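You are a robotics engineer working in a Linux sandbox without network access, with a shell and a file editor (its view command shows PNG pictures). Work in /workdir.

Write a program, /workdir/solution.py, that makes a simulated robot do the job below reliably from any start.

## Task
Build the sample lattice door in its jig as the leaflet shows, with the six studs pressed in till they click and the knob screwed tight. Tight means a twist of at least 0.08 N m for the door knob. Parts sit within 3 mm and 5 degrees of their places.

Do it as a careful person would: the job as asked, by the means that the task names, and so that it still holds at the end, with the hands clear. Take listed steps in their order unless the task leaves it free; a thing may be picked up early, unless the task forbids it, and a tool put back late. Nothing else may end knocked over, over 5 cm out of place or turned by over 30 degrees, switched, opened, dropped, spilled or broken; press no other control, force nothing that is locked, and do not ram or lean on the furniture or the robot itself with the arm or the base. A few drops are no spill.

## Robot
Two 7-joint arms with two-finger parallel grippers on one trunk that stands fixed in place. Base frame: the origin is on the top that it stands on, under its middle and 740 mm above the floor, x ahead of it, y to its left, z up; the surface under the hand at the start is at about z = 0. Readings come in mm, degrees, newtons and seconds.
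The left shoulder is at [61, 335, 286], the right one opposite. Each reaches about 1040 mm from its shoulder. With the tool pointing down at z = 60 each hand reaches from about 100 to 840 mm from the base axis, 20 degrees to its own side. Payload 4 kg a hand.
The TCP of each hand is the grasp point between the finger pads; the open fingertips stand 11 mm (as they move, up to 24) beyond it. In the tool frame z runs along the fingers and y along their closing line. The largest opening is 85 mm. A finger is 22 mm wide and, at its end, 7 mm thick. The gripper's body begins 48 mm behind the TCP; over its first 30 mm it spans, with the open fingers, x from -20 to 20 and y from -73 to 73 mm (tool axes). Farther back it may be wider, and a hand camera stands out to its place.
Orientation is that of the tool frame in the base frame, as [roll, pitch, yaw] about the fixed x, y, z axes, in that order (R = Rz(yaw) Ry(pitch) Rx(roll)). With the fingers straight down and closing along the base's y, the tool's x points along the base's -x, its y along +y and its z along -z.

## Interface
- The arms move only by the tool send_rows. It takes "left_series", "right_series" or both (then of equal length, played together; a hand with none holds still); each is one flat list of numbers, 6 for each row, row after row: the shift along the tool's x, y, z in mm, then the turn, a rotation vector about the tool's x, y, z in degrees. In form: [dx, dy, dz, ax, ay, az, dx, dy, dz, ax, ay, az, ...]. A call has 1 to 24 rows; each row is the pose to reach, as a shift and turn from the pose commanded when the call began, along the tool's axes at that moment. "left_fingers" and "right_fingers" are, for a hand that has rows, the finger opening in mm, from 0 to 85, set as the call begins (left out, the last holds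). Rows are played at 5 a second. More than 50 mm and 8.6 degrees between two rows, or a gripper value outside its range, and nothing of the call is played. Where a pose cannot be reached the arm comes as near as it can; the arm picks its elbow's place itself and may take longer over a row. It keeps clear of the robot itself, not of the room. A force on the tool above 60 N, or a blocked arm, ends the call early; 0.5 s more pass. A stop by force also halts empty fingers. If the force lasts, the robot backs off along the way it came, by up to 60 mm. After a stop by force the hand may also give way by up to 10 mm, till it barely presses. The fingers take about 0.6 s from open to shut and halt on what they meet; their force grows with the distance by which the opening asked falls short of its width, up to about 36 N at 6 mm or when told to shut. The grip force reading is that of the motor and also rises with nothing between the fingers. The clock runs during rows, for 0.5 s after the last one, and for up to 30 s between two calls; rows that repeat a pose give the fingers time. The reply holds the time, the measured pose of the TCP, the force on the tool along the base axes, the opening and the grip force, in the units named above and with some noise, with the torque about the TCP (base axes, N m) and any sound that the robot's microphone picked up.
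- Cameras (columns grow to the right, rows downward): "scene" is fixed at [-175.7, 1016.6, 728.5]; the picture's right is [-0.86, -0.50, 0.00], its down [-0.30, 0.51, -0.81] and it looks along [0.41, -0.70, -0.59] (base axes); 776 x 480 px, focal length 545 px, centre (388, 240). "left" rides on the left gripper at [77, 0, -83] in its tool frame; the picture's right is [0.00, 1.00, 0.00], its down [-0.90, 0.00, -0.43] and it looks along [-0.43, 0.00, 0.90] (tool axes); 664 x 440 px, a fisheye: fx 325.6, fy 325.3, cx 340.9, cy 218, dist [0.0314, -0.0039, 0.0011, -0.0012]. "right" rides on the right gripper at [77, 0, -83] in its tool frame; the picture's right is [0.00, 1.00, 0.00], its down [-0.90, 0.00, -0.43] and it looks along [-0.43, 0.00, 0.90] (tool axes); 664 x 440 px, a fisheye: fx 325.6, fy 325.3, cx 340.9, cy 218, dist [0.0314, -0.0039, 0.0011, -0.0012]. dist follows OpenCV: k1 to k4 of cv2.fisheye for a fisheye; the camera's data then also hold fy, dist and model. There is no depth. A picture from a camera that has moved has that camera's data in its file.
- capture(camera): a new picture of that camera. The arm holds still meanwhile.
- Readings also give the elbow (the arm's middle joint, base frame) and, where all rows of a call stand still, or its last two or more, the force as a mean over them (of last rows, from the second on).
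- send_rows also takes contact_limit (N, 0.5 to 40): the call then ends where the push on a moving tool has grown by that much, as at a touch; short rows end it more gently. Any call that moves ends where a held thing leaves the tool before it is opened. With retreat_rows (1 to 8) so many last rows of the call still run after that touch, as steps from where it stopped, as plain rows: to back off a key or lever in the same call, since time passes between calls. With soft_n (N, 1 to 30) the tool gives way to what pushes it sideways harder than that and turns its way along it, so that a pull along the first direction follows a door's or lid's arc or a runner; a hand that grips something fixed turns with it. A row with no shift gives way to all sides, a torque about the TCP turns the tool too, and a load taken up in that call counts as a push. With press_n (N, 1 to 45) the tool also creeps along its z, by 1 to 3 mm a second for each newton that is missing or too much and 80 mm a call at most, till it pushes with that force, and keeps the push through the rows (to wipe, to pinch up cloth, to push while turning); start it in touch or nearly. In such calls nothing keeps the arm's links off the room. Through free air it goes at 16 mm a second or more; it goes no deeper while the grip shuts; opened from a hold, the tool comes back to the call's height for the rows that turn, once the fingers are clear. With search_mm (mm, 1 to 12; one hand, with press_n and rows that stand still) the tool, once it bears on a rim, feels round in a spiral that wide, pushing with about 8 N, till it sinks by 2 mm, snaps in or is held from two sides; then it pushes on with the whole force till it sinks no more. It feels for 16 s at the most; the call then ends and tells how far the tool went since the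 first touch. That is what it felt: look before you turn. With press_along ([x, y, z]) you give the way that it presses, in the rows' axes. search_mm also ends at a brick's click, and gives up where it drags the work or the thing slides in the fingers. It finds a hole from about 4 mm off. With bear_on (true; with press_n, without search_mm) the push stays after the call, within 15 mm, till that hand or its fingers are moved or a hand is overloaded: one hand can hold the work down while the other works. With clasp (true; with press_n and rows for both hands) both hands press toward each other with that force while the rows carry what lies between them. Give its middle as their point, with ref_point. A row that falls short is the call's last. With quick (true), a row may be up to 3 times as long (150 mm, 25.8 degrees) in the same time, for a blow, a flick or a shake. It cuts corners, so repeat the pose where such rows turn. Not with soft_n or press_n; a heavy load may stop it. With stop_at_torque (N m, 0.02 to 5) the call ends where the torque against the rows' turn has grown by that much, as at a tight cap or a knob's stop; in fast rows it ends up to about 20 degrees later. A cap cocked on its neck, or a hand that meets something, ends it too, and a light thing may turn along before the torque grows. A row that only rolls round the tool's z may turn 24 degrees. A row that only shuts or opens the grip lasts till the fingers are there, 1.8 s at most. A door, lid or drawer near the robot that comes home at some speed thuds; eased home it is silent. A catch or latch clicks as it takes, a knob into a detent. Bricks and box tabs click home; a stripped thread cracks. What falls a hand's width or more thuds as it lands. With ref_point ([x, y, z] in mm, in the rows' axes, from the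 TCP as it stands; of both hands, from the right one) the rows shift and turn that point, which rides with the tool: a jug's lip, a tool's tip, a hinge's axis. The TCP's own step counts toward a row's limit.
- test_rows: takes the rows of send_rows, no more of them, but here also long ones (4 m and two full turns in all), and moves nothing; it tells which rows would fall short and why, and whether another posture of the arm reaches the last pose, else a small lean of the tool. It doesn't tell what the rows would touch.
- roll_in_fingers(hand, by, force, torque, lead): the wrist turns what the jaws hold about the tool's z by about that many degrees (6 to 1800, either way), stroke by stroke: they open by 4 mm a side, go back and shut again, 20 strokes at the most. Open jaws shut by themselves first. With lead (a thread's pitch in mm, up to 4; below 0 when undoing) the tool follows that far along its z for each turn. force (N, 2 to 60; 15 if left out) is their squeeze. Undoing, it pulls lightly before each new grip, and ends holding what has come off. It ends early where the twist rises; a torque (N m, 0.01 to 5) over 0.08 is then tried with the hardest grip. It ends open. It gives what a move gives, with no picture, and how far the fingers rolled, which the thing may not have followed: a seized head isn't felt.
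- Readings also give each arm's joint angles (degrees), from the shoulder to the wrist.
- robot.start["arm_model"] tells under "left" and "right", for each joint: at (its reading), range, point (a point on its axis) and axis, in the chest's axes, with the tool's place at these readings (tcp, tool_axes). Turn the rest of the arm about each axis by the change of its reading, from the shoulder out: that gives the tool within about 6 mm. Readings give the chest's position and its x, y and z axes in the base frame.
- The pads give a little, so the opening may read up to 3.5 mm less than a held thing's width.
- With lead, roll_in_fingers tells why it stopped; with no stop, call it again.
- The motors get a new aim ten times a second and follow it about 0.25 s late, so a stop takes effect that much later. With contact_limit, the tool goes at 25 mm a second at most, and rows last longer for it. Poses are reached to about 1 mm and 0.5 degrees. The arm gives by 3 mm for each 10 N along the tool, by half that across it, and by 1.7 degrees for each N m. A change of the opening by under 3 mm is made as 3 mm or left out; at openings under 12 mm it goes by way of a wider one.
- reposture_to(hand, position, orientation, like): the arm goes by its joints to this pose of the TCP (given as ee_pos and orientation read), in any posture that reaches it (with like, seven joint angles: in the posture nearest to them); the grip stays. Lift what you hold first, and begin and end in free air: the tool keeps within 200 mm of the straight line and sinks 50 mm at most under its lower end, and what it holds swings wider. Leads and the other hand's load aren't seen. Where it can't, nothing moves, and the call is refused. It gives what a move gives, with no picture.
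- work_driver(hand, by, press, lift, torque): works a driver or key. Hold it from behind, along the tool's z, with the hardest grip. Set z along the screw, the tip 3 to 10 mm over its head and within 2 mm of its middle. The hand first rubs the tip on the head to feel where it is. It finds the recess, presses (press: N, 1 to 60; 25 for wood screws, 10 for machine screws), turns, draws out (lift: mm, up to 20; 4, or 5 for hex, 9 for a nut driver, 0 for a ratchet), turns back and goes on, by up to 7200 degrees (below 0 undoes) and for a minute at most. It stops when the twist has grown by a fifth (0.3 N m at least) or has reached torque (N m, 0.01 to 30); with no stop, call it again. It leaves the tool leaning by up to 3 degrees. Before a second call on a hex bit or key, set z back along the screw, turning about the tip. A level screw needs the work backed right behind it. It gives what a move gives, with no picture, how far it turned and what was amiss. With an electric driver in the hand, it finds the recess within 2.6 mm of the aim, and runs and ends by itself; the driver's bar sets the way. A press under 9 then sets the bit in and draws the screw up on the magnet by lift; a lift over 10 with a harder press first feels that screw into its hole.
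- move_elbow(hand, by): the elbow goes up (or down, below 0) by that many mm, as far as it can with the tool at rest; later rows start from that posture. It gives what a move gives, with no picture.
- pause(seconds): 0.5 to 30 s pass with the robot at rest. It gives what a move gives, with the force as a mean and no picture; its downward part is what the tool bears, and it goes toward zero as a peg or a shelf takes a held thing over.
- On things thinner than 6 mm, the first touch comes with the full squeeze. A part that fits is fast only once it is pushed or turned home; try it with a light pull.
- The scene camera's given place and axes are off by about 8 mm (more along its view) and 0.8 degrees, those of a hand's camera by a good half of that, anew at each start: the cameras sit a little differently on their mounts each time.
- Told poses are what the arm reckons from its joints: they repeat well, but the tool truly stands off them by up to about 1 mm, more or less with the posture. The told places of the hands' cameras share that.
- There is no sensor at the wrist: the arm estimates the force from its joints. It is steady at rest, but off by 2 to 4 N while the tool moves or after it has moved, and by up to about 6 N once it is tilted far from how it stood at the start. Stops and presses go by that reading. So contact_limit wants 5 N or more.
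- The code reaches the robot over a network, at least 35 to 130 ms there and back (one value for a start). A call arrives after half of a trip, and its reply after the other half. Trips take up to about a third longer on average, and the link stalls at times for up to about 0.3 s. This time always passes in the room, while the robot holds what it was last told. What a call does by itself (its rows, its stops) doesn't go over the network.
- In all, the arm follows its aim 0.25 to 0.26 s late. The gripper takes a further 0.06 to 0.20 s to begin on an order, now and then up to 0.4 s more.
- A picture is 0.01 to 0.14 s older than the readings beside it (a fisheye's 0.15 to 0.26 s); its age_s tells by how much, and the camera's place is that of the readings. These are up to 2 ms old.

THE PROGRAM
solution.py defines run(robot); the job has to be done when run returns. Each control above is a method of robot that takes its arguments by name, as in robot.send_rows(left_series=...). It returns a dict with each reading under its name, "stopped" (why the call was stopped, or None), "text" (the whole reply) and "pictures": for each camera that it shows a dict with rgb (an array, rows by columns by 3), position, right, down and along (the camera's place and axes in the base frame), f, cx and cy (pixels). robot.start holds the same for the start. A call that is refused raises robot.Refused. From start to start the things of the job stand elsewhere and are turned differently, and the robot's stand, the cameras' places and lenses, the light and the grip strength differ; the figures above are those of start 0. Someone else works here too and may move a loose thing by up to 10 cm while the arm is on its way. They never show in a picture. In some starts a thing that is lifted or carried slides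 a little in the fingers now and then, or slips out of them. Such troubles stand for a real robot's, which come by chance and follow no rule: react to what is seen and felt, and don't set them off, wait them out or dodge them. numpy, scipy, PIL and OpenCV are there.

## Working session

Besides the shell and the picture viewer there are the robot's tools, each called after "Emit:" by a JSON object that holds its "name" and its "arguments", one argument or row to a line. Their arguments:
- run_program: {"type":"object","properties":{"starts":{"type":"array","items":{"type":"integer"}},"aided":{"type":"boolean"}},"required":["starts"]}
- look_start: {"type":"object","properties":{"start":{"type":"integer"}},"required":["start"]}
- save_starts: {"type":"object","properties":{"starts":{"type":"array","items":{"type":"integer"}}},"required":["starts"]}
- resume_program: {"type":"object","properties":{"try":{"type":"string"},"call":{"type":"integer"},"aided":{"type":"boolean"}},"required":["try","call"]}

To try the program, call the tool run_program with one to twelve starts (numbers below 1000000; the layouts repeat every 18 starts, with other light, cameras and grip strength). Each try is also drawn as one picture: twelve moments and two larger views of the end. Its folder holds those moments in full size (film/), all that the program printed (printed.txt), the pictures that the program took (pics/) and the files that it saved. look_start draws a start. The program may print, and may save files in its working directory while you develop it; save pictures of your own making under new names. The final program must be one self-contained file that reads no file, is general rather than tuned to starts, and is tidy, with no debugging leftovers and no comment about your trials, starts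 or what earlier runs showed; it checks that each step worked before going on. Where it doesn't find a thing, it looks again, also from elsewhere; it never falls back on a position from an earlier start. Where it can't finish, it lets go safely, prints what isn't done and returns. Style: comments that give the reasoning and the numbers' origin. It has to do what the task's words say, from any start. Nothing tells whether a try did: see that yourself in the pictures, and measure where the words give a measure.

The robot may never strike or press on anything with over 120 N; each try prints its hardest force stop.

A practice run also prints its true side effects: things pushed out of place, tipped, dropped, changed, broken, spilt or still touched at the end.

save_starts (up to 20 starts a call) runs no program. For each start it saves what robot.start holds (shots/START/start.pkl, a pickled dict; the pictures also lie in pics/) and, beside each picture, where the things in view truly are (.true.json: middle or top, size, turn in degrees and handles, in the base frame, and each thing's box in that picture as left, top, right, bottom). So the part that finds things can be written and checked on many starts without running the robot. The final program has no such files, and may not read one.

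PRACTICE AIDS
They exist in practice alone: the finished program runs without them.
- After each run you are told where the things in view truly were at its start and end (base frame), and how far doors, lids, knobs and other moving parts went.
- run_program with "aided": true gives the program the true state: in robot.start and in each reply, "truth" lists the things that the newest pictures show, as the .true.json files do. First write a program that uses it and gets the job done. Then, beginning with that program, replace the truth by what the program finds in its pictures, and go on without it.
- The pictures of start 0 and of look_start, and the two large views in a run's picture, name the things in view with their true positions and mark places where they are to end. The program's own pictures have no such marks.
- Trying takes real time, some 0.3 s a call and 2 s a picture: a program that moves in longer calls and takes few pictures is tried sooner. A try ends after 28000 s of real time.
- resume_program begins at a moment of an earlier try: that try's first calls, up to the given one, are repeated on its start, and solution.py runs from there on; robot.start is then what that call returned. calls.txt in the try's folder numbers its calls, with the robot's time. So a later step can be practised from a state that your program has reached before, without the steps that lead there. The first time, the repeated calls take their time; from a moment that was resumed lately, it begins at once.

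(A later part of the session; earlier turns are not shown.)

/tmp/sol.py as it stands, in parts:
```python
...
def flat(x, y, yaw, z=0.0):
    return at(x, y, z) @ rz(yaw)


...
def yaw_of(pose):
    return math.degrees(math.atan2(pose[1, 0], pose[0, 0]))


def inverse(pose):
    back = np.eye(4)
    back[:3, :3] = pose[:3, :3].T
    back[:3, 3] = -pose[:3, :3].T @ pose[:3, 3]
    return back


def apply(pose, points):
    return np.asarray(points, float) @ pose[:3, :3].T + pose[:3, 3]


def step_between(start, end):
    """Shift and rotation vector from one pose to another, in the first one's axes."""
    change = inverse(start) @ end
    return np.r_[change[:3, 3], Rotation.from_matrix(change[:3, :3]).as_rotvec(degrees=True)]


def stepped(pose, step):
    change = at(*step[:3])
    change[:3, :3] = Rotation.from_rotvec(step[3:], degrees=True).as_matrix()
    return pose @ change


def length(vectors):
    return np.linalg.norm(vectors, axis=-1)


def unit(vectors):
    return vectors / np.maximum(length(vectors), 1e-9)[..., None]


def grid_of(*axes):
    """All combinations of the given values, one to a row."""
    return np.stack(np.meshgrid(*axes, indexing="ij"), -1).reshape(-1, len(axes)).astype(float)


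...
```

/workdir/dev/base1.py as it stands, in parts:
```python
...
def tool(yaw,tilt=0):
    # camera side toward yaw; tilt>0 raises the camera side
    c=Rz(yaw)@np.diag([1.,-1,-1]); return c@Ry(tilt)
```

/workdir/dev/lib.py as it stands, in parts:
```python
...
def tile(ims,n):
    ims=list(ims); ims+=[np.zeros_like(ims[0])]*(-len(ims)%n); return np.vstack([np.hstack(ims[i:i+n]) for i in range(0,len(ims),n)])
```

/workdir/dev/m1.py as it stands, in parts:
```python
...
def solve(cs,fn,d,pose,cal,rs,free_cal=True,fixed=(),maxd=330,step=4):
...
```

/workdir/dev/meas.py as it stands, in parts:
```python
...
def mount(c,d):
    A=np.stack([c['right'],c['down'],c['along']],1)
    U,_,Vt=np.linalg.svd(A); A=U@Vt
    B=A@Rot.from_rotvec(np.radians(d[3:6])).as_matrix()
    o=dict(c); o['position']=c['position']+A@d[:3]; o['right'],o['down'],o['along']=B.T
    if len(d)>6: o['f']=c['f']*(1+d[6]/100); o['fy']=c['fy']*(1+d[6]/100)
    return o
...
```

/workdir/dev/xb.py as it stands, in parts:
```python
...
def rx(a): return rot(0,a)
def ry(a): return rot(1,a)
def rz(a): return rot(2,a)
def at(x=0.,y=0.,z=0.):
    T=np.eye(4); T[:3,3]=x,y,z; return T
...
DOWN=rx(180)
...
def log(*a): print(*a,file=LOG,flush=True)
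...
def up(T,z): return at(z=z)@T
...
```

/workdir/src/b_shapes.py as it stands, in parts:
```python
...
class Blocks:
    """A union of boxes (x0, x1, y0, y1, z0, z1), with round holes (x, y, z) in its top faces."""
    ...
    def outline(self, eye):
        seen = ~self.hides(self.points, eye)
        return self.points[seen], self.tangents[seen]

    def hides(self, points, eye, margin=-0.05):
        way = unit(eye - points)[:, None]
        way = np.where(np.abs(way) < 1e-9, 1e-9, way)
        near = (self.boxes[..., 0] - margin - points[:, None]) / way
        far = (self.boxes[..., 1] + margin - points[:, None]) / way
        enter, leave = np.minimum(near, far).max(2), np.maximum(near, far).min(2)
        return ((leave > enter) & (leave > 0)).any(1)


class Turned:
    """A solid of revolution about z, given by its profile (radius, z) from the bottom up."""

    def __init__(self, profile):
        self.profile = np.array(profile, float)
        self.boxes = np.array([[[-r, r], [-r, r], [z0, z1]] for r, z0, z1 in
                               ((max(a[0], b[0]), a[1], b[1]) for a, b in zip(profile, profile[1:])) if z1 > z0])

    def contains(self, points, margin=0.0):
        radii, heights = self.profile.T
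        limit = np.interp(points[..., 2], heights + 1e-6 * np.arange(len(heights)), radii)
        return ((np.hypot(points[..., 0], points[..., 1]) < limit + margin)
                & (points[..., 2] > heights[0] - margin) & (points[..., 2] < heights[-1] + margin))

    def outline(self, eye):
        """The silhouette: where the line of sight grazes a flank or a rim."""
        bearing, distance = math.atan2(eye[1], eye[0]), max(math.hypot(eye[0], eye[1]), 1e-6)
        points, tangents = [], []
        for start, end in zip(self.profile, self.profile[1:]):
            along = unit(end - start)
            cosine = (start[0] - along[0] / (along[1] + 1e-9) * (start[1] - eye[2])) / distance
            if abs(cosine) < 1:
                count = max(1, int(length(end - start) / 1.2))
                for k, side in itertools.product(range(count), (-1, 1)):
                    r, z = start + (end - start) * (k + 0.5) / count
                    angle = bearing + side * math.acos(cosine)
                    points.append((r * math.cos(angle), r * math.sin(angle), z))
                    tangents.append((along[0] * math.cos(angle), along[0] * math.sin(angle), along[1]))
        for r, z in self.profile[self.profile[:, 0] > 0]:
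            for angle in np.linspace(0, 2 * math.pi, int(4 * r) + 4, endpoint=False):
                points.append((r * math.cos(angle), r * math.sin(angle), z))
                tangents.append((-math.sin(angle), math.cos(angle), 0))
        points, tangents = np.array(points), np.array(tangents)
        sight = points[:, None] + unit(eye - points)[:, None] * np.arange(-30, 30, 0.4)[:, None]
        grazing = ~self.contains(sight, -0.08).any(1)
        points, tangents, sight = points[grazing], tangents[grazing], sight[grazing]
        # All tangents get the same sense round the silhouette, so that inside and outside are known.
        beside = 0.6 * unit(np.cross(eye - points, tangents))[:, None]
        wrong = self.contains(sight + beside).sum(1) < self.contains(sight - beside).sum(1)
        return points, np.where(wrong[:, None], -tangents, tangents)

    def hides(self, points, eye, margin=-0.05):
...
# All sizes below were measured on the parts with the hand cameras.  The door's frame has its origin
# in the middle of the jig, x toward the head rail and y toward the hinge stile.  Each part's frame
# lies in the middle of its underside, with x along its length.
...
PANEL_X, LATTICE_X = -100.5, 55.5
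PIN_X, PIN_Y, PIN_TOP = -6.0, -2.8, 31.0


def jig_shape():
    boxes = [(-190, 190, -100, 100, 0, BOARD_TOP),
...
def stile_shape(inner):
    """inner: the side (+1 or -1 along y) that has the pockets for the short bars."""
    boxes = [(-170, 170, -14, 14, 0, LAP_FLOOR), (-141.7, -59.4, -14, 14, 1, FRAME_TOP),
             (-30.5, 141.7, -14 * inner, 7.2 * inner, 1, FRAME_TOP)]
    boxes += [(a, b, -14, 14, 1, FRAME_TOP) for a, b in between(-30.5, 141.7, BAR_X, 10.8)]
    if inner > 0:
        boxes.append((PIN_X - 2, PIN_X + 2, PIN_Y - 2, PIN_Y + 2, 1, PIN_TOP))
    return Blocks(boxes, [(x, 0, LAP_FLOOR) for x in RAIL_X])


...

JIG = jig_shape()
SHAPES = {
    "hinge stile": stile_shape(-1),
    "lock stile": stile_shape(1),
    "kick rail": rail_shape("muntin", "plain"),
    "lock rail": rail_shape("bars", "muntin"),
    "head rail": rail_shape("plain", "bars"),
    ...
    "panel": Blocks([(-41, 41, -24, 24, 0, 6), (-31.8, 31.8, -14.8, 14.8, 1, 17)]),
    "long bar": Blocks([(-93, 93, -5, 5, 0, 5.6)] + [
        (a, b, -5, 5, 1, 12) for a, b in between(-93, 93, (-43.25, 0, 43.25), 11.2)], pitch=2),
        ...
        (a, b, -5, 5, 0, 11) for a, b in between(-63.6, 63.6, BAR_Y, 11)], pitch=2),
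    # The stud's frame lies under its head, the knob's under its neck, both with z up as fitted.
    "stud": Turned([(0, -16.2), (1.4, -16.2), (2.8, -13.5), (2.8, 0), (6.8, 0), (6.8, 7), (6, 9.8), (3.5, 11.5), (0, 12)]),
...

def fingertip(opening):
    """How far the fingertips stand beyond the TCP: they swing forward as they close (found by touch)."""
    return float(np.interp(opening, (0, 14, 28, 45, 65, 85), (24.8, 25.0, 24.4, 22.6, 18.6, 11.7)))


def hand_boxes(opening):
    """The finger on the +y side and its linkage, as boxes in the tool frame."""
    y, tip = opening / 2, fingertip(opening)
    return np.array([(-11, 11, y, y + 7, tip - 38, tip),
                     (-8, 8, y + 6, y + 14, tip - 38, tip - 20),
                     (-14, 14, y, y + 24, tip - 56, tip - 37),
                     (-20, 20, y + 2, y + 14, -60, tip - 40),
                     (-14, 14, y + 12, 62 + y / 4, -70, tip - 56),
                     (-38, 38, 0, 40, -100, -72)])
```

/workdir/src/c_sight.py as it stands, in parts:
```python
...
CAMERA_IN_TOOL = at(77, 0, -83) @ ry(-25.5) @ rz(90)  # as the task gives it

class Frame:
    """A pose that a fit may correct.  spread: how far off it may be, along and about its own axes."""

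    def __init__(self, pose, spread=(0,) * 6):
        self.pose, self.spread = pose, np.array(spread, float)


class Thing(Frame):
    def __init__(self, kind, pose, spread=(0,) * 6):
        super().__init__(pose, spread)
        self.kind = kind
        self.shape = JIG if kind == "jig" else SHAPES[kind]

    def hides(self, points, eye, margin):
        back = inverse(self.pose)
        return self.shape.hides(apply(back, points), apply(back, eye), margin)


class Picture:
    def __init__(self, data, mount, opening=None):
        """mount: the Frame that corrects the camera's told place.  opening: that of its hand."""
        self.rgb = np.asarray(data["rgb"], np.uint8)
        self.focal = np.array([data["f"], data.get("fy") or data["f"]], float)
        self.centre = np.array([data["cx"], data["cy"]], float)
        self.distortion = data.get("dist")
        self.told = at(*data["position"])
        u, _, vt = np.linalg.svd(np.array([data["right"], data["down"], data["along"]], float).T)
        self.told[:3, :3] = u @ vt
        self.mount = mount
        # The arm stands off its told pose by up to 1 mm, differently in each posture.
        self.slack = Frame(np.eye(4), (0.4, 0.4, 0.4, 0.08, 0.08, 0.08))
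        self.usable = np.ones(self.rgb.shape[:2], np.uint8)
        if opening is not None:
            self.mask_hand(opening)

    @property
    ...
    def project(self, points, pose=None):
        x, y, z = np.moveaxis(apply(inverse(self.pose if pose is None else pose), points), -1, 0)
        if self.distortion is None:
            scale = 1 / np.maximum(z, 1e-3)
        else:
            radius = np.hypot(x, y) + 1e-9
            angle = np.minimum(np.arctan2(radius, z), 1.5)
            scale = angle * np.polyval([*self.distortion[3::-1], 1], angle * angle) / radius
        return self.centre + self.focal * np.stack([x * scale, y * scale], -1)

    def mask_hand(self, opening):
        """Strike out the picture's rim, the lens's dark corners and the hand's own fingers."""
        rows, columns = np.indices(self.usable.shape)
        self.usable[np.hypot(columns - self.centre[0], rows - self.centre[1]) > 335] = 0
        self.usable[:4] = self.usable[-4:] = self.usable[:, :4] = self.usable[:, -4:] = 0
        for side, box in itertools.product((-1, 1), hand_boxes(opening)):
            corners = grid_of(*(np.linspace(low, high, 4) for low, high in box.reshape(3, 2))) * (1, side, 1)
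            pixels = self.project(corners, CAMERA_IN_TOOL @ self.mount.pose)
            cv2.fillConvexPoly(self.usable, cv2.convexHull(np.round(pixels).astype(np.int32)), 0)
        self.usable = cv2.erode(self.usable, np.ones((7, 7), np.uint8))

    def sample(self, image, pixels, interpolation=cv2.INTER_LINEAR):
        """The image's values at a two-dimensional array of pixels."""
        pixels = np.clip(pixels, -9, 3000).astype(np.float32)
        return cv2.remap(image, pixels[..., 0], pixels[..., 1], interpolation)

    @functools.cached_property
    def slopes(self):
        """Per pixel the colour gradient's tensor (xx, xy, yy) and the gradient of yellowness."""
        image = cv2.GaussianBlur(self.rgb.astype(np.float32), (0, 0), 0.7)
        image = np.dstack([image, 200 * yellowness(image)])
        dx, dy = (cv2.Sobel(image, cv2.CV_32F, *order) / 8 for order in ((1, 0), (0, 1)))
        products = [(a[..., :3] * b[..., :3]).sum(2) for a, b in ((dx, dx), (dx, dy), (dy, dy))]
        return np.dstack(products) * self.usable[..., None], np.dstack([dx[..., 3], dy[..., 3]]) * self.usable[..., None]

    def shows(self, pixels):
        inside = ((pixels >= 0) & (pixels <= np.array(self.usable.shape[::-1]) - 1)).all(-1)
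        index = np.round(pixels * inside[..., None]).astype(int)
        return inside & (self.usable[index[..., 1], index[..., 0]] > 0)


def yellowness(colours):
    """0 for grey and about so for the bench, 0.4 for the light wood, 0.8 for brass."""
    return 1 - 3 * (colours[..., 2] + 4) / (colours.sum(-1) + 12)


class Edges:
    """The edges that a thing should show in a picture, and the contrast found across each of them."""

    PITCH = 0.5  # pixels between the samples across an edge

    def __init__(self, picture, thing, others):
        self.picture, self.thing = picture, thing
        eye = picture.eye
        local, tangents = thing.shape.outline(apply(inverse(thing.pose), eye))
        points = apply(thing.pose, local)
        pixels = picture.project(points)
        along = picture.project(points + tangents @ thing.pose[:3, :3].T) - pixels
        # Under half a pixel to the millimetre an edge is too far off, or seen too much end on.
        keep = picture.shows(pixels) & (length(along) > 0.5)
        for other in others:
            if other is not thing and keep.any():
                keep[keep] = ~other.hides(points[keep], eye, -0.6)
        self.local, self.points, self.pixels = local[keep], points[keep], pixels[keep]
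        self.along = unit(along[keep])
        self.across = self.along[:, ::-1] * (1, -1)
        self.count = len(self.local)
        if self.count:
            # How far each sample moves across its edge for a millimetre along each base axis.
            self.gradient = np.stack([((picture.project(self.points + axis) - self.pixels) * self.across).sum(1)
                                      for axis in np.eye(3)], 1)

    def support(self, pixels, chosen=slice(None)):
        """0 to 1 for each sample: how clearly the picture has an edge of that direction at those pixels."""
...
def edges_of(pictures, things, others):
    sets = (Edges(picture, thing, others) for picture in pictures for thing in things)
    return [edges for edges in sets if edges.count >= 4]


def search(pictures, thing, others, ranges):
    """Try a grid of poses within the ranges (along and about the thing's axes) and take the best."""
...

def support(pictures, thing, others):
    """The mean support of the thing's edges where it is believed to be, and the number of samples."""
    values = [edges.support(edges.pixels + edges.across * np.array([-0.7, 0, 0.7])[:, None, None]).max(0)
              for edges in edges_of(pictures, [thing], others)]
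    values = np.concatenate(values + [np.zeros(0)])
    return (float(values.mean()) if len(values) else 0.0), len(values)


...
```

View /workdir/pics/a.png

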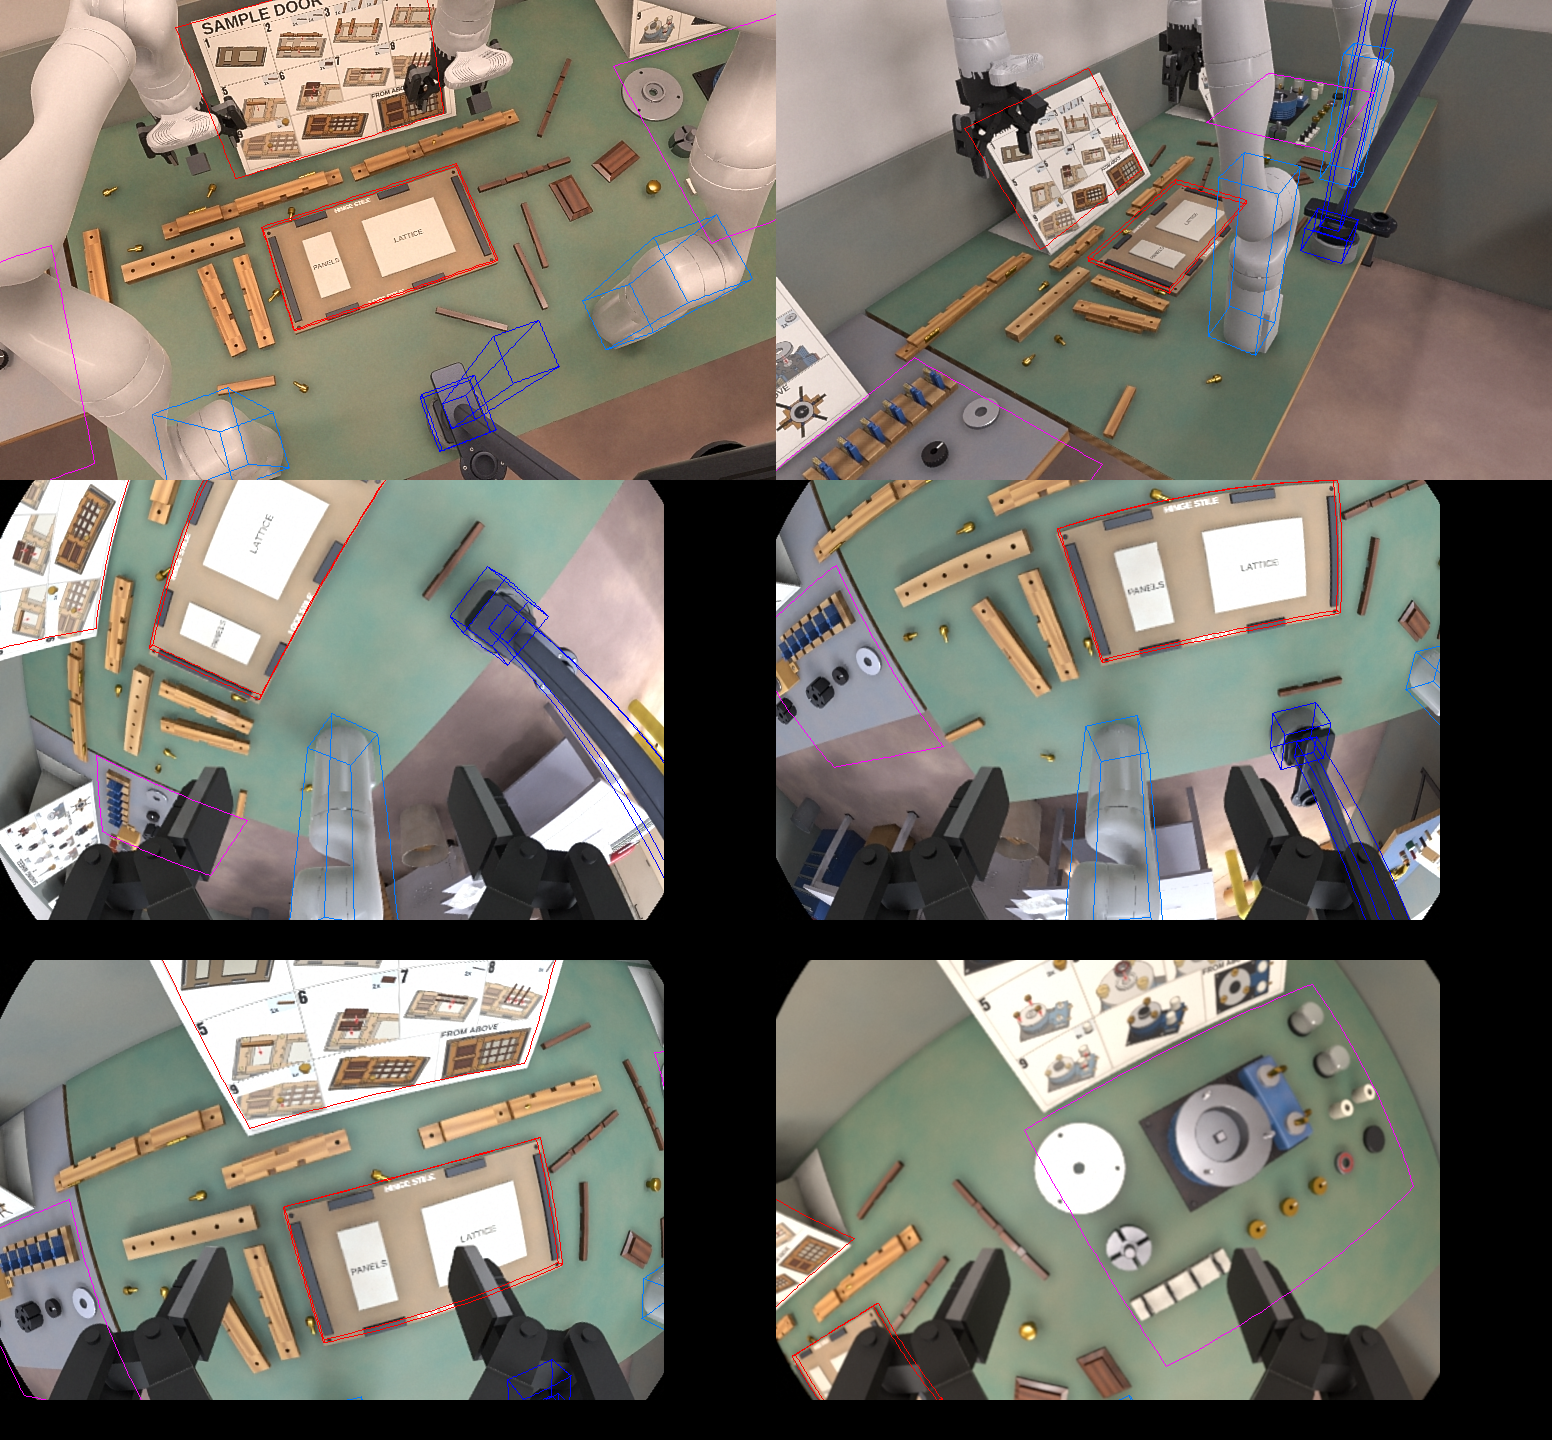

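```bash
cd /workdir; python3 - <<'E'
import re
s=open('src/b_shapes.py').read()
s=s.replace('''    """A solid of revolution about z, given by its profile (radius, z) from the bottom up."""

    def __init__(self, profile):
        self.profile = np.array(profile, float)
        self.boxes = np.array([[[-r, r], [-r, r], [z0, z1]] for r, z0, z1 in
                               ((max(a[0], b[0]), a[1], b[1]) for a, b in zip(profile, profile[1:])) if z1 > z0])

    def contains(self, points, margin=0.0):''','''    """A solid of revolution about the z of the frame `axis`, with a profile (radius, z) from the bottom up."""

    def __init__(self, profile, boxes, axis=at()):
        self.profile, self.axis = np.array(profile, float), axis
        self.boxes = np.array(boxes, float).reshape(-1, 3, 2)

    def contains(self, points, margin=0.0):''')
s=s.replace('''        bearing, distance = math.atan2(eye[1], eye[0])''','''        eye = apply(inverse(self.axis), eye)
        bearing, distance = math.atan2(eye[1], eye[0])''')
s=s.replace('''        return points, np.where(wrong[:, None], -tangents, tangents)
''','''        return apply(self.axis, points), np.where(wrong[:, None], -tangents, tangents) @ self.axis[:3, :3].T
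''')
s=s.replace('''    def hides(self, points, eye, margin=-0.05):
        way = unit(eye - points)
        nearest''','''    def hides(self, points, eye, margin=-0.05):
        points, eye = apply(inverse(self.axis), points), apply(inverse(self.axis), eye)
        way = unit(eye - points)
        nearest''')
a=s.index("    # The stud's frame lies"); b=s.index("}\n\n\ndef fingertip")
s=s[:a]+'''    "stud": Turned([(0, -STUD_SHANK), (1.4, -STUD_SHANK), (2.8, -13.5), (2.8, 0), (6.8, 0), (6.8, 7), (6, 9.8),
                    (3.5, 11.5), (0, STUD_HEAD)],
                   [(-STUD_SHANK, 0, -2.8, 2.8, 4.2, 9.8), (0, STUD_HEAD, -6.8, 6.8, 0, 13.8)], STUD_AXIS),
    "knob": Turned([(0, 0), (6, 0), (6, 14.5), (12, 14.5), (12, 24.5), (10, 26.8), (5.5, 28.5), (0, 29)],
                   [(-6, 6, -6, 6, 0, 14.5), (-12, 12, -12, 12, 14.5, 29)]),
    # The studs' empty rack is no part of the door, but it lies among the parts and resembles them.
    "rack": Blocks([(-111, 111, -16, 16, 0, 20)]),
    "jig": jig_shape(),
'''+s[b:]
s=s.replace("JIG = jig_shape()\n","")
s=s.replace("PIN_X, PIN_Y, PIN_TOP = -6.0, -2.8, 31.0\n","PIN_X, PIN_Y, PIN_TOP = -6.0, -2.8, 31.0\nSTUD_SHANK, STUD_HEAD = 16.2, 12.0\nSTUD_AXIS = at(z=7) @ ry(90)  # a stud's frame is that of a lying one, with x from the shank to the head\n")
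a=s.index("def hand_boxes")
s=s[:a]+'''def finger_boxes(opening):
    """Both fingers with their linkages, as boxes in the tool frame (one hand seen by the other's camera)."""
    y, tip = opening / 2, fingertip(opening)
    one = np.array([(-11, 11, y, y + 7, tip - 38, tip),
                    (-8, 8, y + 6, y + 13.5, tip - 38, tip - 9),
                    (-14, 14, y, y + 28, tip - 56, tip - 33),
                    (-20, 20, y + 2, y + 14, -60, tip - 40),
                    (-19, 19, y + 12, 64 + y / 3.5, -72, tip - 56),
                    (-38, 38, 0, 40, -100, -72)])
    return np.vstack([one, one * (1, 1, -1, -1, 1, 1)])
'''
open('src/b_shapes.py','w').write(s)

s=open('src/c_sight.py').read()
a=s.index("class Frame:"); b=s.index("class Picture:")
s=s[:a]+'''class Frame:
    """A pose that a fit may correct."""

    def __init__(self, pose, spread=(0,) * 6):
        self.expect(pose, spread)

    def expect(self, pose, spread):
        """spread: how far the truth may lie from this pose, along and about the frame's own axes."""
        self.pose, self.expected, self.spread = pose, pose, np.array(spread, float)


class Thing(Frame):
    def __init__(self, kind, pose, spread=(0,) * 6):
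        super().__init__(pose, spread)
        self.kind = kind

    @property
    def shape(self):
        return SHAPES[self.kind]

    @property
    def place(self):
        return self.pose[:3, 3]

    @property
    def corners(self):
        return apply(self.pose, grid_of(*zip(self.shape.boxes.min((0, 2)), self.shape.boxes.max((0, 2)))))

    def hides(self, points, eye, margin):
        back = inverse(self.pose)
        return self.shape.hides(apply(back, points), apply(back, eye), margin)


'''+s[b:]
s=s.replace('''    def __init__(self, data, mount, opening=None):
        """mount: the Frame that corrects the camera's told place.  opening: that of its hand."""''','''    """A hand camera's picture.  mount: the Frame that corrects the camera's told place on the hand."""

    def __init__(self, data, mount, opening):''')
s=s.replace('''        self.focal = np.array([data["f"], data.get("fy") or data["f"]], float)''','''        self.focal = np.array([data["f"], data["fy"]], float)''')
s=s.replace('''data.get("dist")''','''list(data["dist"])''')
s=s.replace('''        self.slack = Frame(np.eye(4), (0.4, 0.4, 0.4, 0.08, 0.08, 0.08))
        self.usable = np.ones(self.rgb.shape[:2], np.uint8)
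        if opening is not None:
            self.mask_hand(opening)
''','''        self.slack = Frame(at(), (0.5, 0.5, 0.5, 0.1, 0.1, 0.1))
        self.usable = self.without_fingers(opening)
''')
a=s.index("        if self.distortion is None:"); b=s.index("    def sample(self")
s=s[:a]+'''        radius = np.hypot(x, y) + 1e-9
        angle = np.minimum(np.arctan2(radius, z), 1.5)
        scale = angle * np.polyval(self.distortion[3::-1] + [1], angle * angle) / radius
        return self.centre + self.focal * np.stack([x * scale, y * scale], -1)

    def without_fingers(self, opening):
        """A mask that leaves out the picture's rim, the lens's dark corners and the hand's own fingers."""
        rows, columns = np.indices(self.rgb.shape[:2])
        mask = (np.hypot(columns - self.centre[0], rows - self.centre[1]) < 335).astype(np.uint8)
        mask[:2] = mask[-2:] = mask[:, :2] = mask[:, -2:] = 0
        for box in finger_boxes(opening):
            corners = grid_of(*(np.linspace(low, high, 4) for low, high in box.reshape(3, 2)))
            pixels = self.project(corners, CAMERA_IN_TOOL @ self.mount.pose)
            cv2.fillConvexPoly(mask, cv2.convexHull(np.round(pixels).astype(np.int32)), 0)
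        return cv2.erode(mask, np.ones((7, 7), np.uint8))

'''+s[b:]
s=s.replace('''    def shows(self, pixels):''','''    @functools.cached_property
    def colours(self):
        """Per pixel how surely it is not the green bench (0 to 1), and how much redder and yellower it is."""
        image = cv2.GaussianBlur(self.rgb.astype(np.float32), (0, 0), 0.8)
        logs = np.log(image + 6)
        tint = logs[..., :2] - logs[..., 1:]
        lit = (self.usable > 0) & (image[..., 1] > 35)
        # The colour cast differs by camera and across a picture; the greenest pixels are the bench's.
        tint -= np.median(tint[lit & (tint[..., 0] <= np.percentile(tint[lit, 0], 12))], 0)
        for _ in range(2):
            bench = (lit & (length(tint) < 0.1)).astype(np.float32)[..., None]
            sums = cv2.blur(cv2.blur(np.dstack([tint * bench, bench]), (91, 91)), (91, 91))
            tint -= sums[..., :2] / (sums[..., 2:] + 0.02)
        # The bench's own mottling reaches 0.07; where red is clipped, the tint tells nothing.
        covered = np.clip((np.hypot(tint[..., 0], 0.7 * tint[..., 1]) - 0.07) / 0.08, 0, 1)
        return np.dstack([np.maximum(covered, image[..., 0] > 245), tint]).astype(np.float32)

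    def shows(self, pixels):''')
s=s.replace('''        for other in others:
            if other is not thing and keep.any():
                keep[keep] = ~other.hides(points[keep], eye, -0.6)''','''        for other in others:
            if other is not thing and keep.any() and may_hide(other, thing, eye):
                keep[keep] = ~other.hides(points[keep], eye, -0.6)''')
s=s.replace('''class Edges:''','''def may_hide(other, thing, eye):
    """A quick test by the two things' bounds as seen from above the eye's foot."""
    a, b = ((c[:, :2] - eye[:2]) / np.maximum(eye[2] - c[:, 2:], 1) for c in (other.corners, thing.corners))
    return bool((a.min(0) < b.max(0)).all() and (b.min(0) < a.max(0)).all())


class Edges:''')
a=s.index("def support(pictures")
s=s[:a]+'''def supports(pictures, thing, others):
    """The support of each of the thing's edge samples where it is believed to be."""
    return np.concatenate([np.zeros(0)] + [
        edges.support(edges.pixels + edges.across * np.array([-0.7, 0, 0.7])[:, None, None]).max(0)
        for edges in edges_of(pictures, [thing], others)])


def refine(pictures, things, free, others=(), reaches=(4, 3, 2, 2)):
    """Robust least squares: move the free frames (things, mounts, slacks) till the things' edges fit."""
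    column = {frame: 6 * i + np.arange(6) for i, frame in enumerate(free)}
    stiffness = 1 / np.maximum(np.concatenate([frame.spread for frame in free]), 1e-4) ** 2
    for reach in reaches:
        blocks = []
        for edges in edges_of(pictures, things, others):
            camera = -edges.jacobian(edges.picture.pose)
            slopes = {edges.thing: edges.jacobian(edges.thing.pose),
                      edges.picture.mount: camera, edges.picture.slack: camera}
            frames = [frame for frame in slopes if frame in column]
            if frames:
                blocks.append((np.concatenate([column[frame] for frame in frames]),
                               np.hstack([slopes[frame] for frame in frames]), *edges.found(reach)))
        strain = np.concatenate([step_between(frame.pose, frame.expected) for frame in free])
        step = np.zeros(len(stiffness))
        for _ in range(6):
            normal, pull = np.diag(stiffness), stiffness * strain
            for index, jacobian, offset, trust in blocks:
                # Neighbouring samples share their errors, so each counts as if good to 1.5 pixels only.
                weight = trust / (1 + ((offset - jacobian @ step[index]) / (reach / 4)) ** 2) / 1.5 ** 2
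                normal[np.ix_(index, index)] += (jacobian.T * weight) @ jacobian
                pull[index] += jacobian.T @ (weight * offset)
            step = np.linalg.solve(normal, pull)
        for frame in free:
            frame.pose = stepped(frame.pose, step[column[frame]])
'''
open('src/c_sight.py','w').write(s)
E
cat > src/d_finding.py <<'E'


# ---------------------------------------------------------------------------
# Finding things on the bench
# ---------------------------------------------------------------------------

class Family:
    """Kinds of things with one outline (length, width) and one range of yellowness against the bench."""

    def __init__(self, kinds, outline, yellow, turns=(0,), leeway=(6, 6, 0, 0, 0, 3)):
        self.kinds, self.outline, self.yellow, self.turns, self.leeway = kinds, outline, yellow, turns, leeway


LIGHT, DARK, BRASS, ANY = (0.07, 0.6), (-0.2, 0.2), (0.17, 3), (-3, 3)
JIG_FAMILY = Family(("jig",), (380, 200), ANY, (0, 180), (14, 14, 0, 0, 0, 3))
# Large before small: a short part's outline also fits into a long one's.
FAMILIES = (
    Family(("hinge stile", "lock stile"), (340, 28), LIGHT, (0, 180)),
    Family(("rack",), (222, 32), LIGHT),
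    Family(("kick rail", "lock rail", "head rail"), (170, 28), LIGHT, (0, 180)),
    Family(("panel",), (82, 48), DARK, leeway=(6, 6, 0, 0, 0, 5)),
    Family(("muntin",), (95, 16), LIGHT, leeway=(6, 5, 0, 0, 0, 4)),
    Family(("long bar",), (186, 10), DARK, leeway=(7, 4, 0, 0, 0, 2)),
    Family(("short bar",), (127, 10), DARK, leeway=(7, 4, 0, 0, 0, 3)),
    Family(("knob",), (20, 20), BRASS, leeway=(10, 10, 0, 0, 0, 0)),
    Family(("stud",), (28, 10), BRASS, (0, 180), (7, 4, 0, 0, 0, 24)),
)
FAMILY_OF = {kind: family for family in FAMILIES for kind in family.kinds}
ON_BENCH = (5, 5, 0.3, 0.2, 0.1, 10)  # the spread of a thing that lies flat


def sharpness(picture, points):
    """How good a look the camera has at these points: near and steep is best."""
    sight = picture.eye - points
    return np.maximum(sight[..., 2], 0) / length(sight) ** 2 * 300


def best_pictures(pictures, thing, count=3):
    def worth(picture):
        points = np.vstack([thing.corners, thing.place])
        return picture.shows(picture.project(points)).mean() ** 2 * sharpness(picture, thing.place)
    return sorted(pictures, key=worth, reverse=True)[:count]


class TopView:
    """The pictures merged into one view from above, on a square round the given pose."""

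    HEIGHT = 6.0  # every part has wood or brass at about this height

    def __init__(self, pictures, middle, half, cell):
        self.middle, self.cell = middle, cell
        ticks = np.arange(-half, half + cell / 2, cell)
        x, y = np.meshgrid(ticks, ticks)
        self.points = apply(middle, np.dstack([x, y, np.full_like(x, self.HEIGHT)]))
        sums, self.seen = np.zeros(x.shape + (4,), np.float32), np.zeros(x.shape)
        for picture in pictures:
            pixels = picture.project(self.points)
            colours = picture.sample(picture.colours, pixels)
            quality = picture.shows(pixels) * sharpness(picture, self.points)
            self.seen = np.maximum(self.seen, quality)
            # Bare bench is proof of an empty place, while anything else may only stand in the line of sight.
            weight = quality ** 4 * (4 - 3 * colours[..., 0])
            sums += weight[..., None] * np.dstack([colours, np.ones_like(weight)])
        self.covered, self.red, self.yellow = np.moveaxis(sums[..., :3] / (sums[..., 3:] + 1e-9), -1, 0)
        self.covered[self.seen < 0.2] = 0.5

    def under(self, pose, outline):
        mask = np.zeros(self.seen.shape, np.uint8)
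        corners = np.array([(-1, -1, 0), (1, -1, 0), (1, 1, 0), (-1, 1, 0)]) * (*outline, 0) / 2
        cells = apply(inverse(self.middle) @ pose, corners)[:, :2] / self.cell + len(mask) // 2
        return cv2.fillConvexPoly(mask, np.round(cells).astype(np.int32), 1) > 0

    def erase(self, thing):
        self.covered[self.under(thing.pose, 2 * np.abs(thing.shape.boxes[:, :2]).max((0, 2)) + 3)] = 0.15

    def proposals(self, family, count, allowed):
        """The poses at which the family's outline is filled and has bare bench round it, best first."""
        # A part may reach over onto the grey table, which is not green either, but less red than any wood.
        image = (self.covered * np.clip(0.4 + 2.5 * (self.red + self.yellow / 2), 0.5, 1)).astype(np.float32)
        image = self.covered.astype(np.float32) if family.yellow == ANY else image
        size, centre = len(image), len(image) // 2
        long, wide = (2 * round(side / self.cell / 2 - 0.5) + 1 for side in family.outline)
        rim = max(2, round(6 / self.cell))
        found = []
        for angle in np.arange(0, 180, np.clip(500 / family.outline[0], 2.5, 15)):
            turned = cv2.warpAffine(image, cv2.getRotationMatrix2D((centre, centre), angle, 1), (size, size))
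            score = cv2.blur(turned, (long, wide))
            for axis, (side, strip) in enumerate(((wide, (long, rim)), (long, (rim, wide)))):
                beside, away = cv2.blur(turned, strip), side // 2 + rim
                score -= (np.roll(beside, away, axis) + np.roll(beside, -away, axis)) / 4
            peaks = (score > 0.4) & (score >= cv2.dilate(score, np.ones((7, 7), np.uint8)))
            found += [(score[i, j], self.middle @ rz(angle) @ at((j - centre) * self.cell, (i - centre) * self.cell))
                      for i, j in np.argwhere(peaks)]
        poses, tried = [], []
        for score, pose in sorted(found, key=lambda entry: -entry[0])[:3000]:
            if len(poses) == count:
                break
            if not allowed(pose) or any((np.abs(apply(back, pose[:3, 3])[:2]) < np.add(family.outline, 8) / 2).all()
                                        for back in tried):
                continue
            tried.append(inverse(pose))
            inside = self.under(pose, np.subtract(family.outline, 3))
            if family.yellow[0] < self.yellow[inside].mean() < family.yellow[1] and self.red[inside].mean() > 0.1:
                poses.append(pose)
                trace("   proposal", family.kinds[0], round(score, 2), pose[:2, 3], self.yellow[inside].mean())  # DBG
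        return poses


def identify(pictures, family, pose, others, leeway):
    """Fit each kind of the family, either way round, near the pose.  Gives the best and its mean support."""
    fits = []
    for kind, turn in itertools.product(family.kinds, family.turns):
        thing = Thing(kind, pose @ rz(turn), ON_BENCH)
        views = best_pictures(pictures, thing)
        if kind == family.kinds[0] and (turn == 0 or len(family.kinds) == 1):
            search(views, thing, others, leeway)
        else:
            thing.pose = fits[0][1].pose @ rz(turn)
        refine(views, [thing], [thing], others, (3, 2, 2))
        values = supports(views, thing, others)
        # Edges that a wrong kind lacks earn it nothing, and those that it has too many count against it.
        fits.append(((values - 0.2).sum(), thing, values.mean() if len(values) > 15 else 0.0))
    trace("   fits", [(t.kind[:4], round(e), round(q, 2)) for e, t, q in fits])  # DBG
    return max(fits, key=lambda fit: fit[0])[1:]
E
cat > src/e_solids.py <<'E'


# ---------------------------------------------------------------------------
# Keeping clear of things
# ---------------------------------------------------------------------------

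class Solids:
    """Oriented boxes: their middles' poses and their half sizes."""

    def __init__(self, poses=(), halves=()):
        self.poses, self.halves = np.reshape(poses, (-1, 4, 4)), np.reshape(halves, (-1, 3))

    def __add__(self, other):
        return Solids(np.concatenate([self.poses, other.poses]), np.concatenate([self.halves, other.halves]))

    def along(self, poses):
        """A copy at each of the poses."""
        poses = np.reshape(poses, (-1, 1, 4, 4))
        return Solids(poses @ self.poses, np.tile(self.halves, (len(poses), 1)))

    @functools.cached_property
    def extents(self):
        return (np.abs(self.poses[:, :3, :3]) @ self.halves[..., None])[..., 0]

    def gap(self, other, enough=6.0):
        """The least distance between the two sets by separating axes; 0 or less where they meet."""
        apart = self.poses[:, None, :3, 3] - other.poses[:, :3, 3]
        i, j = np.nonzero((np.abs(apart) < self.extents[:, None] + other.extents + enough).all(2))
        a, b = self.poses[i, :3, :3], other.poses[j, :3, :3]
        own, theirs = a.transpose(0, 2, 1), b.transpose(0, 2, 1)
        axes = np.concatenate([own, theirs, unit(np.cross(own[:, :, None], theirs[:, None])).reshape(-1, 9, 3)], 1)
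        gaps = (np.abs(axes @ apart[i, j, :, None]) - np.abs(axes @ a) @ self.halves[i, :, None]
                - np.abs(axes @ b) @ other.halves[j, :, None])
        return gaps.max((1, 2), initial=-1).min(initial=enough)


def solids(boxes, pose=at(), margin=0.0):
    boxes = np.sort(np.reshape(boxes, (-1, 3, 2)), axis=2)
    return Solids([pose @ at(*middle) for middle in boxes.mean(2)], np.diff(boxes)[..., 0] / 2 + margin)


def solids_of(things, margin=0.0):
    return sum((solids(thing.shape.boxes, thing.pose, margin) for thing in things), Solids())


def rod(start, end, radius):
    """An eight-sided prism round a cylinder, made of four boxes."""
    axis = unit(end - start)
    pose = at(*(start + end) / 2)
    pose[:3, 2], pose[:3, 0] = axis, unit(np.cross(axis, (0.6, 0.8, 0.01)))
    pose[:3, 1] = np.cross(axis, pose[:3, 0])
    return Solids([pose @ rz(45 * k) for k in range(4)], [(radius, 0.42 * radius, length(end - start) / 2)] * 4)


@functools.lru_cache(None)
def hand_solids(opening):
    """The hand in the tool frame: fingers, a block on its back, the camera, the camera's module, the wrist."""
    return (solids(finger_boxes(opening)[[0, 1, 2, 3, 4, 6, 7, 8, 9, 10]])
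            + solids([(-56, 0, -22, 22, -120, -78), (0, 100, -18, 18, -120, -78), (0, 82, -46, 46, -165, -135)])
            + rod(np.array([0, 0, -70]), np.array([0, 0, -170]), 40)
            + rod(np.array([0, 0, -170]), np.array([0, 0, -350]), 50))


def fixtures(jig):
    """What stands fixed round the jig, with 12 mm to spare; measured from the jig with the cameras."""
    leaning = jig @ at(y=208) @ rx(-32)
    return (solids([(-212, 212, 0, 60, 0, 300),  # the door's leaflet, an A3 sheet that leans back
                    (560, 1200, 0, 60, 0, 300), (-1200, -560, 0, 60, 0, 300)], leaning, 12)  # the neighbours' leaflets
            + solids([(-2000, 2000, 415, 900, 0, 2000), (1220, 1700, -2000, 2000, 0, 2000),  # the walls
                      (575, 1100, -200, 200, 0, 18), (690, 1100, -170, 200, 0, 100),  # the neighbours' kits
                      (-1100, -580, -200, 200, 0, 35), (-1100, -680, -200, 200, 0, 100)], jig, 12))


BENCH = solids([(-2000, 2000, -2000, 2000, -100, 0)])
# The camera mast between the arms: its foot with a bracket, and the pole that leans back from it.
MAST = solids([(-130, 46, -46, 46, 0, 70), (-130, 70, -30, 30, 70, 140), (-300, 25, -25, 25, 140, 1200)], margin=12)
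E
cat > src/f_arms.py <<'E'


# ---------------------------------------------------------------------------
# The arms
# ---------------------------------------------------------------------------

class Mishap(Exception):
    """A step did not go as planned; the job goes on from what is seen next."""


def rows_between(start, end, shift=46.0, turn=8.2):
    """A straight way in rows of at most that shift and turn (the robot allows 50 mm and 8.6 degrees)."""
    step = step_between(start, end)
    count = max(1, math.ceil(max(length(step[:3]) / shift, length(step[3:]) / turn)))
    return [stepped(start, step * (i + 1) / count) for i in range(count)]


class Arm:
    def __init__(self, robot, name):
        self.robot, self.name = robot, name
        self.outward = 1 if name == "left" else -1
        model, chest = robot.start["arm_model"][name], at(*robot.start["chest position"])
        chest[:3, :3] = np.transpose(robot.start["chest axes"])
        self.zero, self.limits = np.array(model["at"]), np.array(model["range"])
        self.points, self.axes = apply(chest, model["point"]), unit(np.array(model["axis"]) @ chest[:3, :3].T)
        self.read(robot.start)
        self.tool = self.pose
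        self.shoulder = np.r_[self.points[0, :2], self.points[1, 2]]
        self.upper, self.fore = length(self.points[[3, 5]] - self.points[[1, 3]])
        self.hand = length(self.tool[:3, 3] - self.points[5])
        self.column = rod(self.shoulder * (1, 1, 0), self.shoulder + (0, 0, 50), 48 + 10)
        self.opening = 85
        # The task: a hand camera sits some 5 mm and half a degree off its told place.
        self.mount = Frame(at(), (4, 4, 4, 0.5, 0.5, 0.5))
        self.calibrated = False

    # --- Readings and motion

    def read(self, reply):
        self.pose = at(*reply[f"{self.name}_ee_pos"])
        self.pose[:3, :3] = Rotation.from_euler("xyz", reply[f"{self.name}_orientation"], degrees=True).as_matrix()
        self.joints = np.array(reply[f"{self.name}_joint angles"], float)
        self.width = reply[f"{self.name}_grip_width"]
        self.text, self.stopped = reply["text"], reply["stopped"]
        self.reply = reply  # DBG

    def play(self, rows, opening=None, **options):
        """Play these poses.  Rows count from the robot's last aim; at rest that is the pose it tells."""
        aim = self.pose
        if opening is not None:
            options[f"{self.name}_fingers"], self.opening = float(opening), opening
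        for first in range(0, len(rows), 24):
            series = [float(value) for row in rows[first:first + 24] for value in step_between(aim, row)]
            self.read(self.robot.send_rows(**{f"{self.name}_series": series}, **options))
            aim = rows[first:first + 24][-1]
            trace_move(self, aim, options)  # DBG
            if self.stopped:
                break
        return not self.stopped

    def move(self, goal, shift=46.0, **options):
        """Straight to the goal; the repeated row lets the arm, which is 0.25 s late, come to rest."""
        return self.play(rows_between(self.pose, goal, shift) + [goal], **options)

    def arrive(self, goal, shift=46.0, within=0.6, **options):
        """Go to a pose in free air and make sure of it: after a stop the robot's aim is off by some mm."""
        for _ in range(3):
            if not self.move(goal, shift, **options):
                raise Mishap(f"the {self.name} arm was stopped: {self.stopped}")
            if length(self.pose[:3, 3] - goal[:3, 3]) < within:
                return
        if length(self.pose[:3, 3] - goal[:3, 3]) > within + 1.5:
            raise Mishap(f"the {self.name} arm does not get to its goal")

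    def set_fingers(self, opening):
        self.play([self.pose], opening)

    def picture(self):
        data = self.robot.capture(camera=self.name)["pictures"][self.name]
        picture = Picture(data, self.mount, self.width)
        trace_picture(self, picture)  # DBG
        return picture

    def lift_elbow(self):
        """The arm's elbow sinks sideways over many moves; high up it has the most room and reach."""
        _, points, _ = self.chain(self.joints)
        line = unit(points[5] - self.shoulder)
        out = points[3] - self.shoulder - (points[3] - self.shoulder) @ line * line
        sunk = length(out) * math.hypot(line[0], line[1]) - out[2]
        if sunk > 25:
            self.read(self.robot.move_elbow(hand=self.name, by=float(sunk + 20)))
            trace("elbow", round(sunk), self.joints)  # DBG

    # --- Kinematics, from the robot's own arm model

    def chain(self, joints):
        """The tool's pose, and each joint's point and axis, at these readings."""
        turns = Rotation.from_rotvec(self.axes * (joints - self.zero)[:, None], degrees=True).as_matrix()
        pose, points, axes = at(), [], []
        for point, axis, turn in zip(self.points, self.axes, turns):
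            points.append(apply(pose, point))
            axes.append(pose[:3, :3] @ axis)
            pose[:3, :3] = pose[:3, :3] @ turn
            pose[:3, 3] = points[-1] - pose[:3, :3] @ point
        return pose @ self.tool, np.array(points), np.array(axes)

    def links(self, joints):
        """Upper arm and forearm, 50 mm thick round their axes, with 10 mm to spare."""
        points = self.chain(joints)[1]
        return sum((rod(a - 40 * unit(b - a), b + 40 * unit(b - a), 60) for a, b in (points[[1, 3]], points[[3, 5]])),
                   Solids())

    def body(self):
        return self.links(self.joints) + hand_solids(self.opening).along(self.pose)

    def ease(self, pose):
        """Degrees left to the elbow's and the wrist's limits at this pose, with the elbow up."""
        wrist = pose[:3, 3] - self.hand * pose[:3, 2] - self.shoulder
        cosine = (wrist @ wrist - self.upper ** 2 - self.fore ** 2) / (2 * self.upper * self.fore)
        elbow = math.acos(np.clip(cosine, -1, 1))
        slope = math.atan2(wrist[2], length(wrist[:2])) - math.atan2(self.upper * math.sin(elbow),
                                                                     self.fore + self.upper * cosine)
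        forearm = np.r_[unit(wrist[:2]) * math.cos(slope), math.sin(slope)]
        bend = math.degrees(math.acos(np.clip(forearm @ pose[:3, 2], -1, 1)))
        # Nearly stretched, and with the wrist nearly straight, the arm can't move every way.
        return min(self.limits[3, 1] - math.degrees(elbow), math.degrees(elbow) - 12, self.limits[5, 1] - bend, bend - 15)

    def follow(self, joints, rows):
        """The postures in which the robot plays these rows (it takes the least joint motion), or None."""
        postures = []
        for row in rows:
            before = joints
            for _ in range(3):
                pose, points, axes = self.chain(joints)
                error = np.r_[(row - pose)[:3, 3] / 1000, Rotation.from_matrix((row @ inverse(pose))[:3, :3]).as_rotvec()]
                jacobian = np.hstack([np.cross(axes, pose[:3, 3] - points) / 1000, axes]).T
                joints = joints + np.degrees(
                    jacobian.T @ np.linalg.solve(jacobian @ jacobian.T + 1e-5 * np.eye(6), error))
            spare, had = (np.minimum(q - self.limits[:, 0], self.limits[:, 1] - q) for q in (joints, before))
            # The joints about the arm's length turn out up to some 10 degrees off this forecast.
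            if length(error) > 0.005 or np.abs(joints - before).max() > 30 or (
                    (spare < (10, 5, 10, 1.5, 10, 4, 12)) & (spare < had - 0.2)).any():
                return None
            postures.append(joints)
        return postures

    def polar(self, pose):
        """The pose as the wrist's bearing and distance, the TCP's height, and the tool's lean and twist."""
        wrist = pose[:3, 3] - self.hand * pose[:3, 2] - self.shoulder
        bearing = math.degrees(math.atan2(wrist[1], wrist[0]))
        local = rz(-bearing) @ pose
        lean = unit(np.array([local[1, 2], -local[0, 2], 0])) * math.degrees(math.acos(np.clip(-local[2, 2], -1, 1)))
        twist = yaw_of(stepped(at(), np.r_[0, 0, 0, -lean]) @ local)
        return np.array([bearing, length(wrist[:2]), pose[2, 3], lean[0], lean[1], twist])

    def from_polar(self, values):
        bearing, distance, height, lean_x, lean_y, twist = values
        wrist = flat(*self.shoulder[:2], bearing) @ at(distance)
        pose = stepped(wrist, np.array([0, 0, 0, lean_x, lean_y, 0])) @ rz(twist) @ DOWN @ at(z=self.hand)
        pose[2, 3] = height
        return pose

    def swing(self, corners, shift):
        """Rows through these polar corners, evenly spaced within the limits of a row."""
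        rows = []
        for start, end in zip(corners, corners[1:]):
            probes = [self.from_polar(start + (end - start) * part) for part in np.linspace(0, 1, 6)]
            steps = np.array([step_between(a, b) for a, b in zip(probes, probes[1:])])
            count = math.ceil(5 * max(length(steps[:, :3]).max() / shift, length(steps[:, 3:]).max() / 7.8))
            rows += [self.from_polar(start + (end - start) * (i + 1) / count) for i in range(count)]
        return rows

    def route(self, joints, start, end, carried, obstacles, shift=44.0):
        """Rows from start to end that touch nothing, and the posture they end in; None if there are none."""
        a, goal = self.polar(start), self.polar(end)
        # The twist goes into the last joint, so only one way round may stay within its range.
        twists = sorted((goal[5] + full for full in (-360, 0, 360)), key=lambda twist: abs(twist - a[5]))[:2]
        for twist in twists:
            b, failures = np.r_[goal[:5], twist], 0
            for corners in detours(a, b):
                rows = self.swing(corners, shift) + [end]
                if carried.along(rows).gap(obstacles + self.column, 1) <= 0:
                    continue
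                postures = self.follow(joints, rows)
                if postures and sum(map(self.links, postures[::-3]), Solids()).gap(obstacles, 1) > 0:
                    return rows, postures[-1]
                failures += 1
                if failures == 4:
                    break
        return None


def detours(a, b):
    """Ways between two polar poses, the plainest and lowest first."""
    yield [a, b]
    for rise, out in sorted(itertools.product((0, 50, 130, 220), (0, -90, 90, -180, 180)),
                            key=lambda detour: 2.5 * detour[0] + abs(detour[1])):
        shift = np.array([0, out, rise, 0, 0, 0])
        yield [a, (a + b) / 2 + shift, b]
        yield [a, a + shift, b + shift, b]
        for part in (0.5, 1, 0):
            # Keep the heading on the way, and do all the turning at one spot.
            spot = (a + (b - a) * part + shift)[:3]
            yield [a] + [np.r_[spot, end[3:5], end[5] + end[0] - spot[0]] for end in (a, b)] + [b]
E
```

```text
(no output)
```

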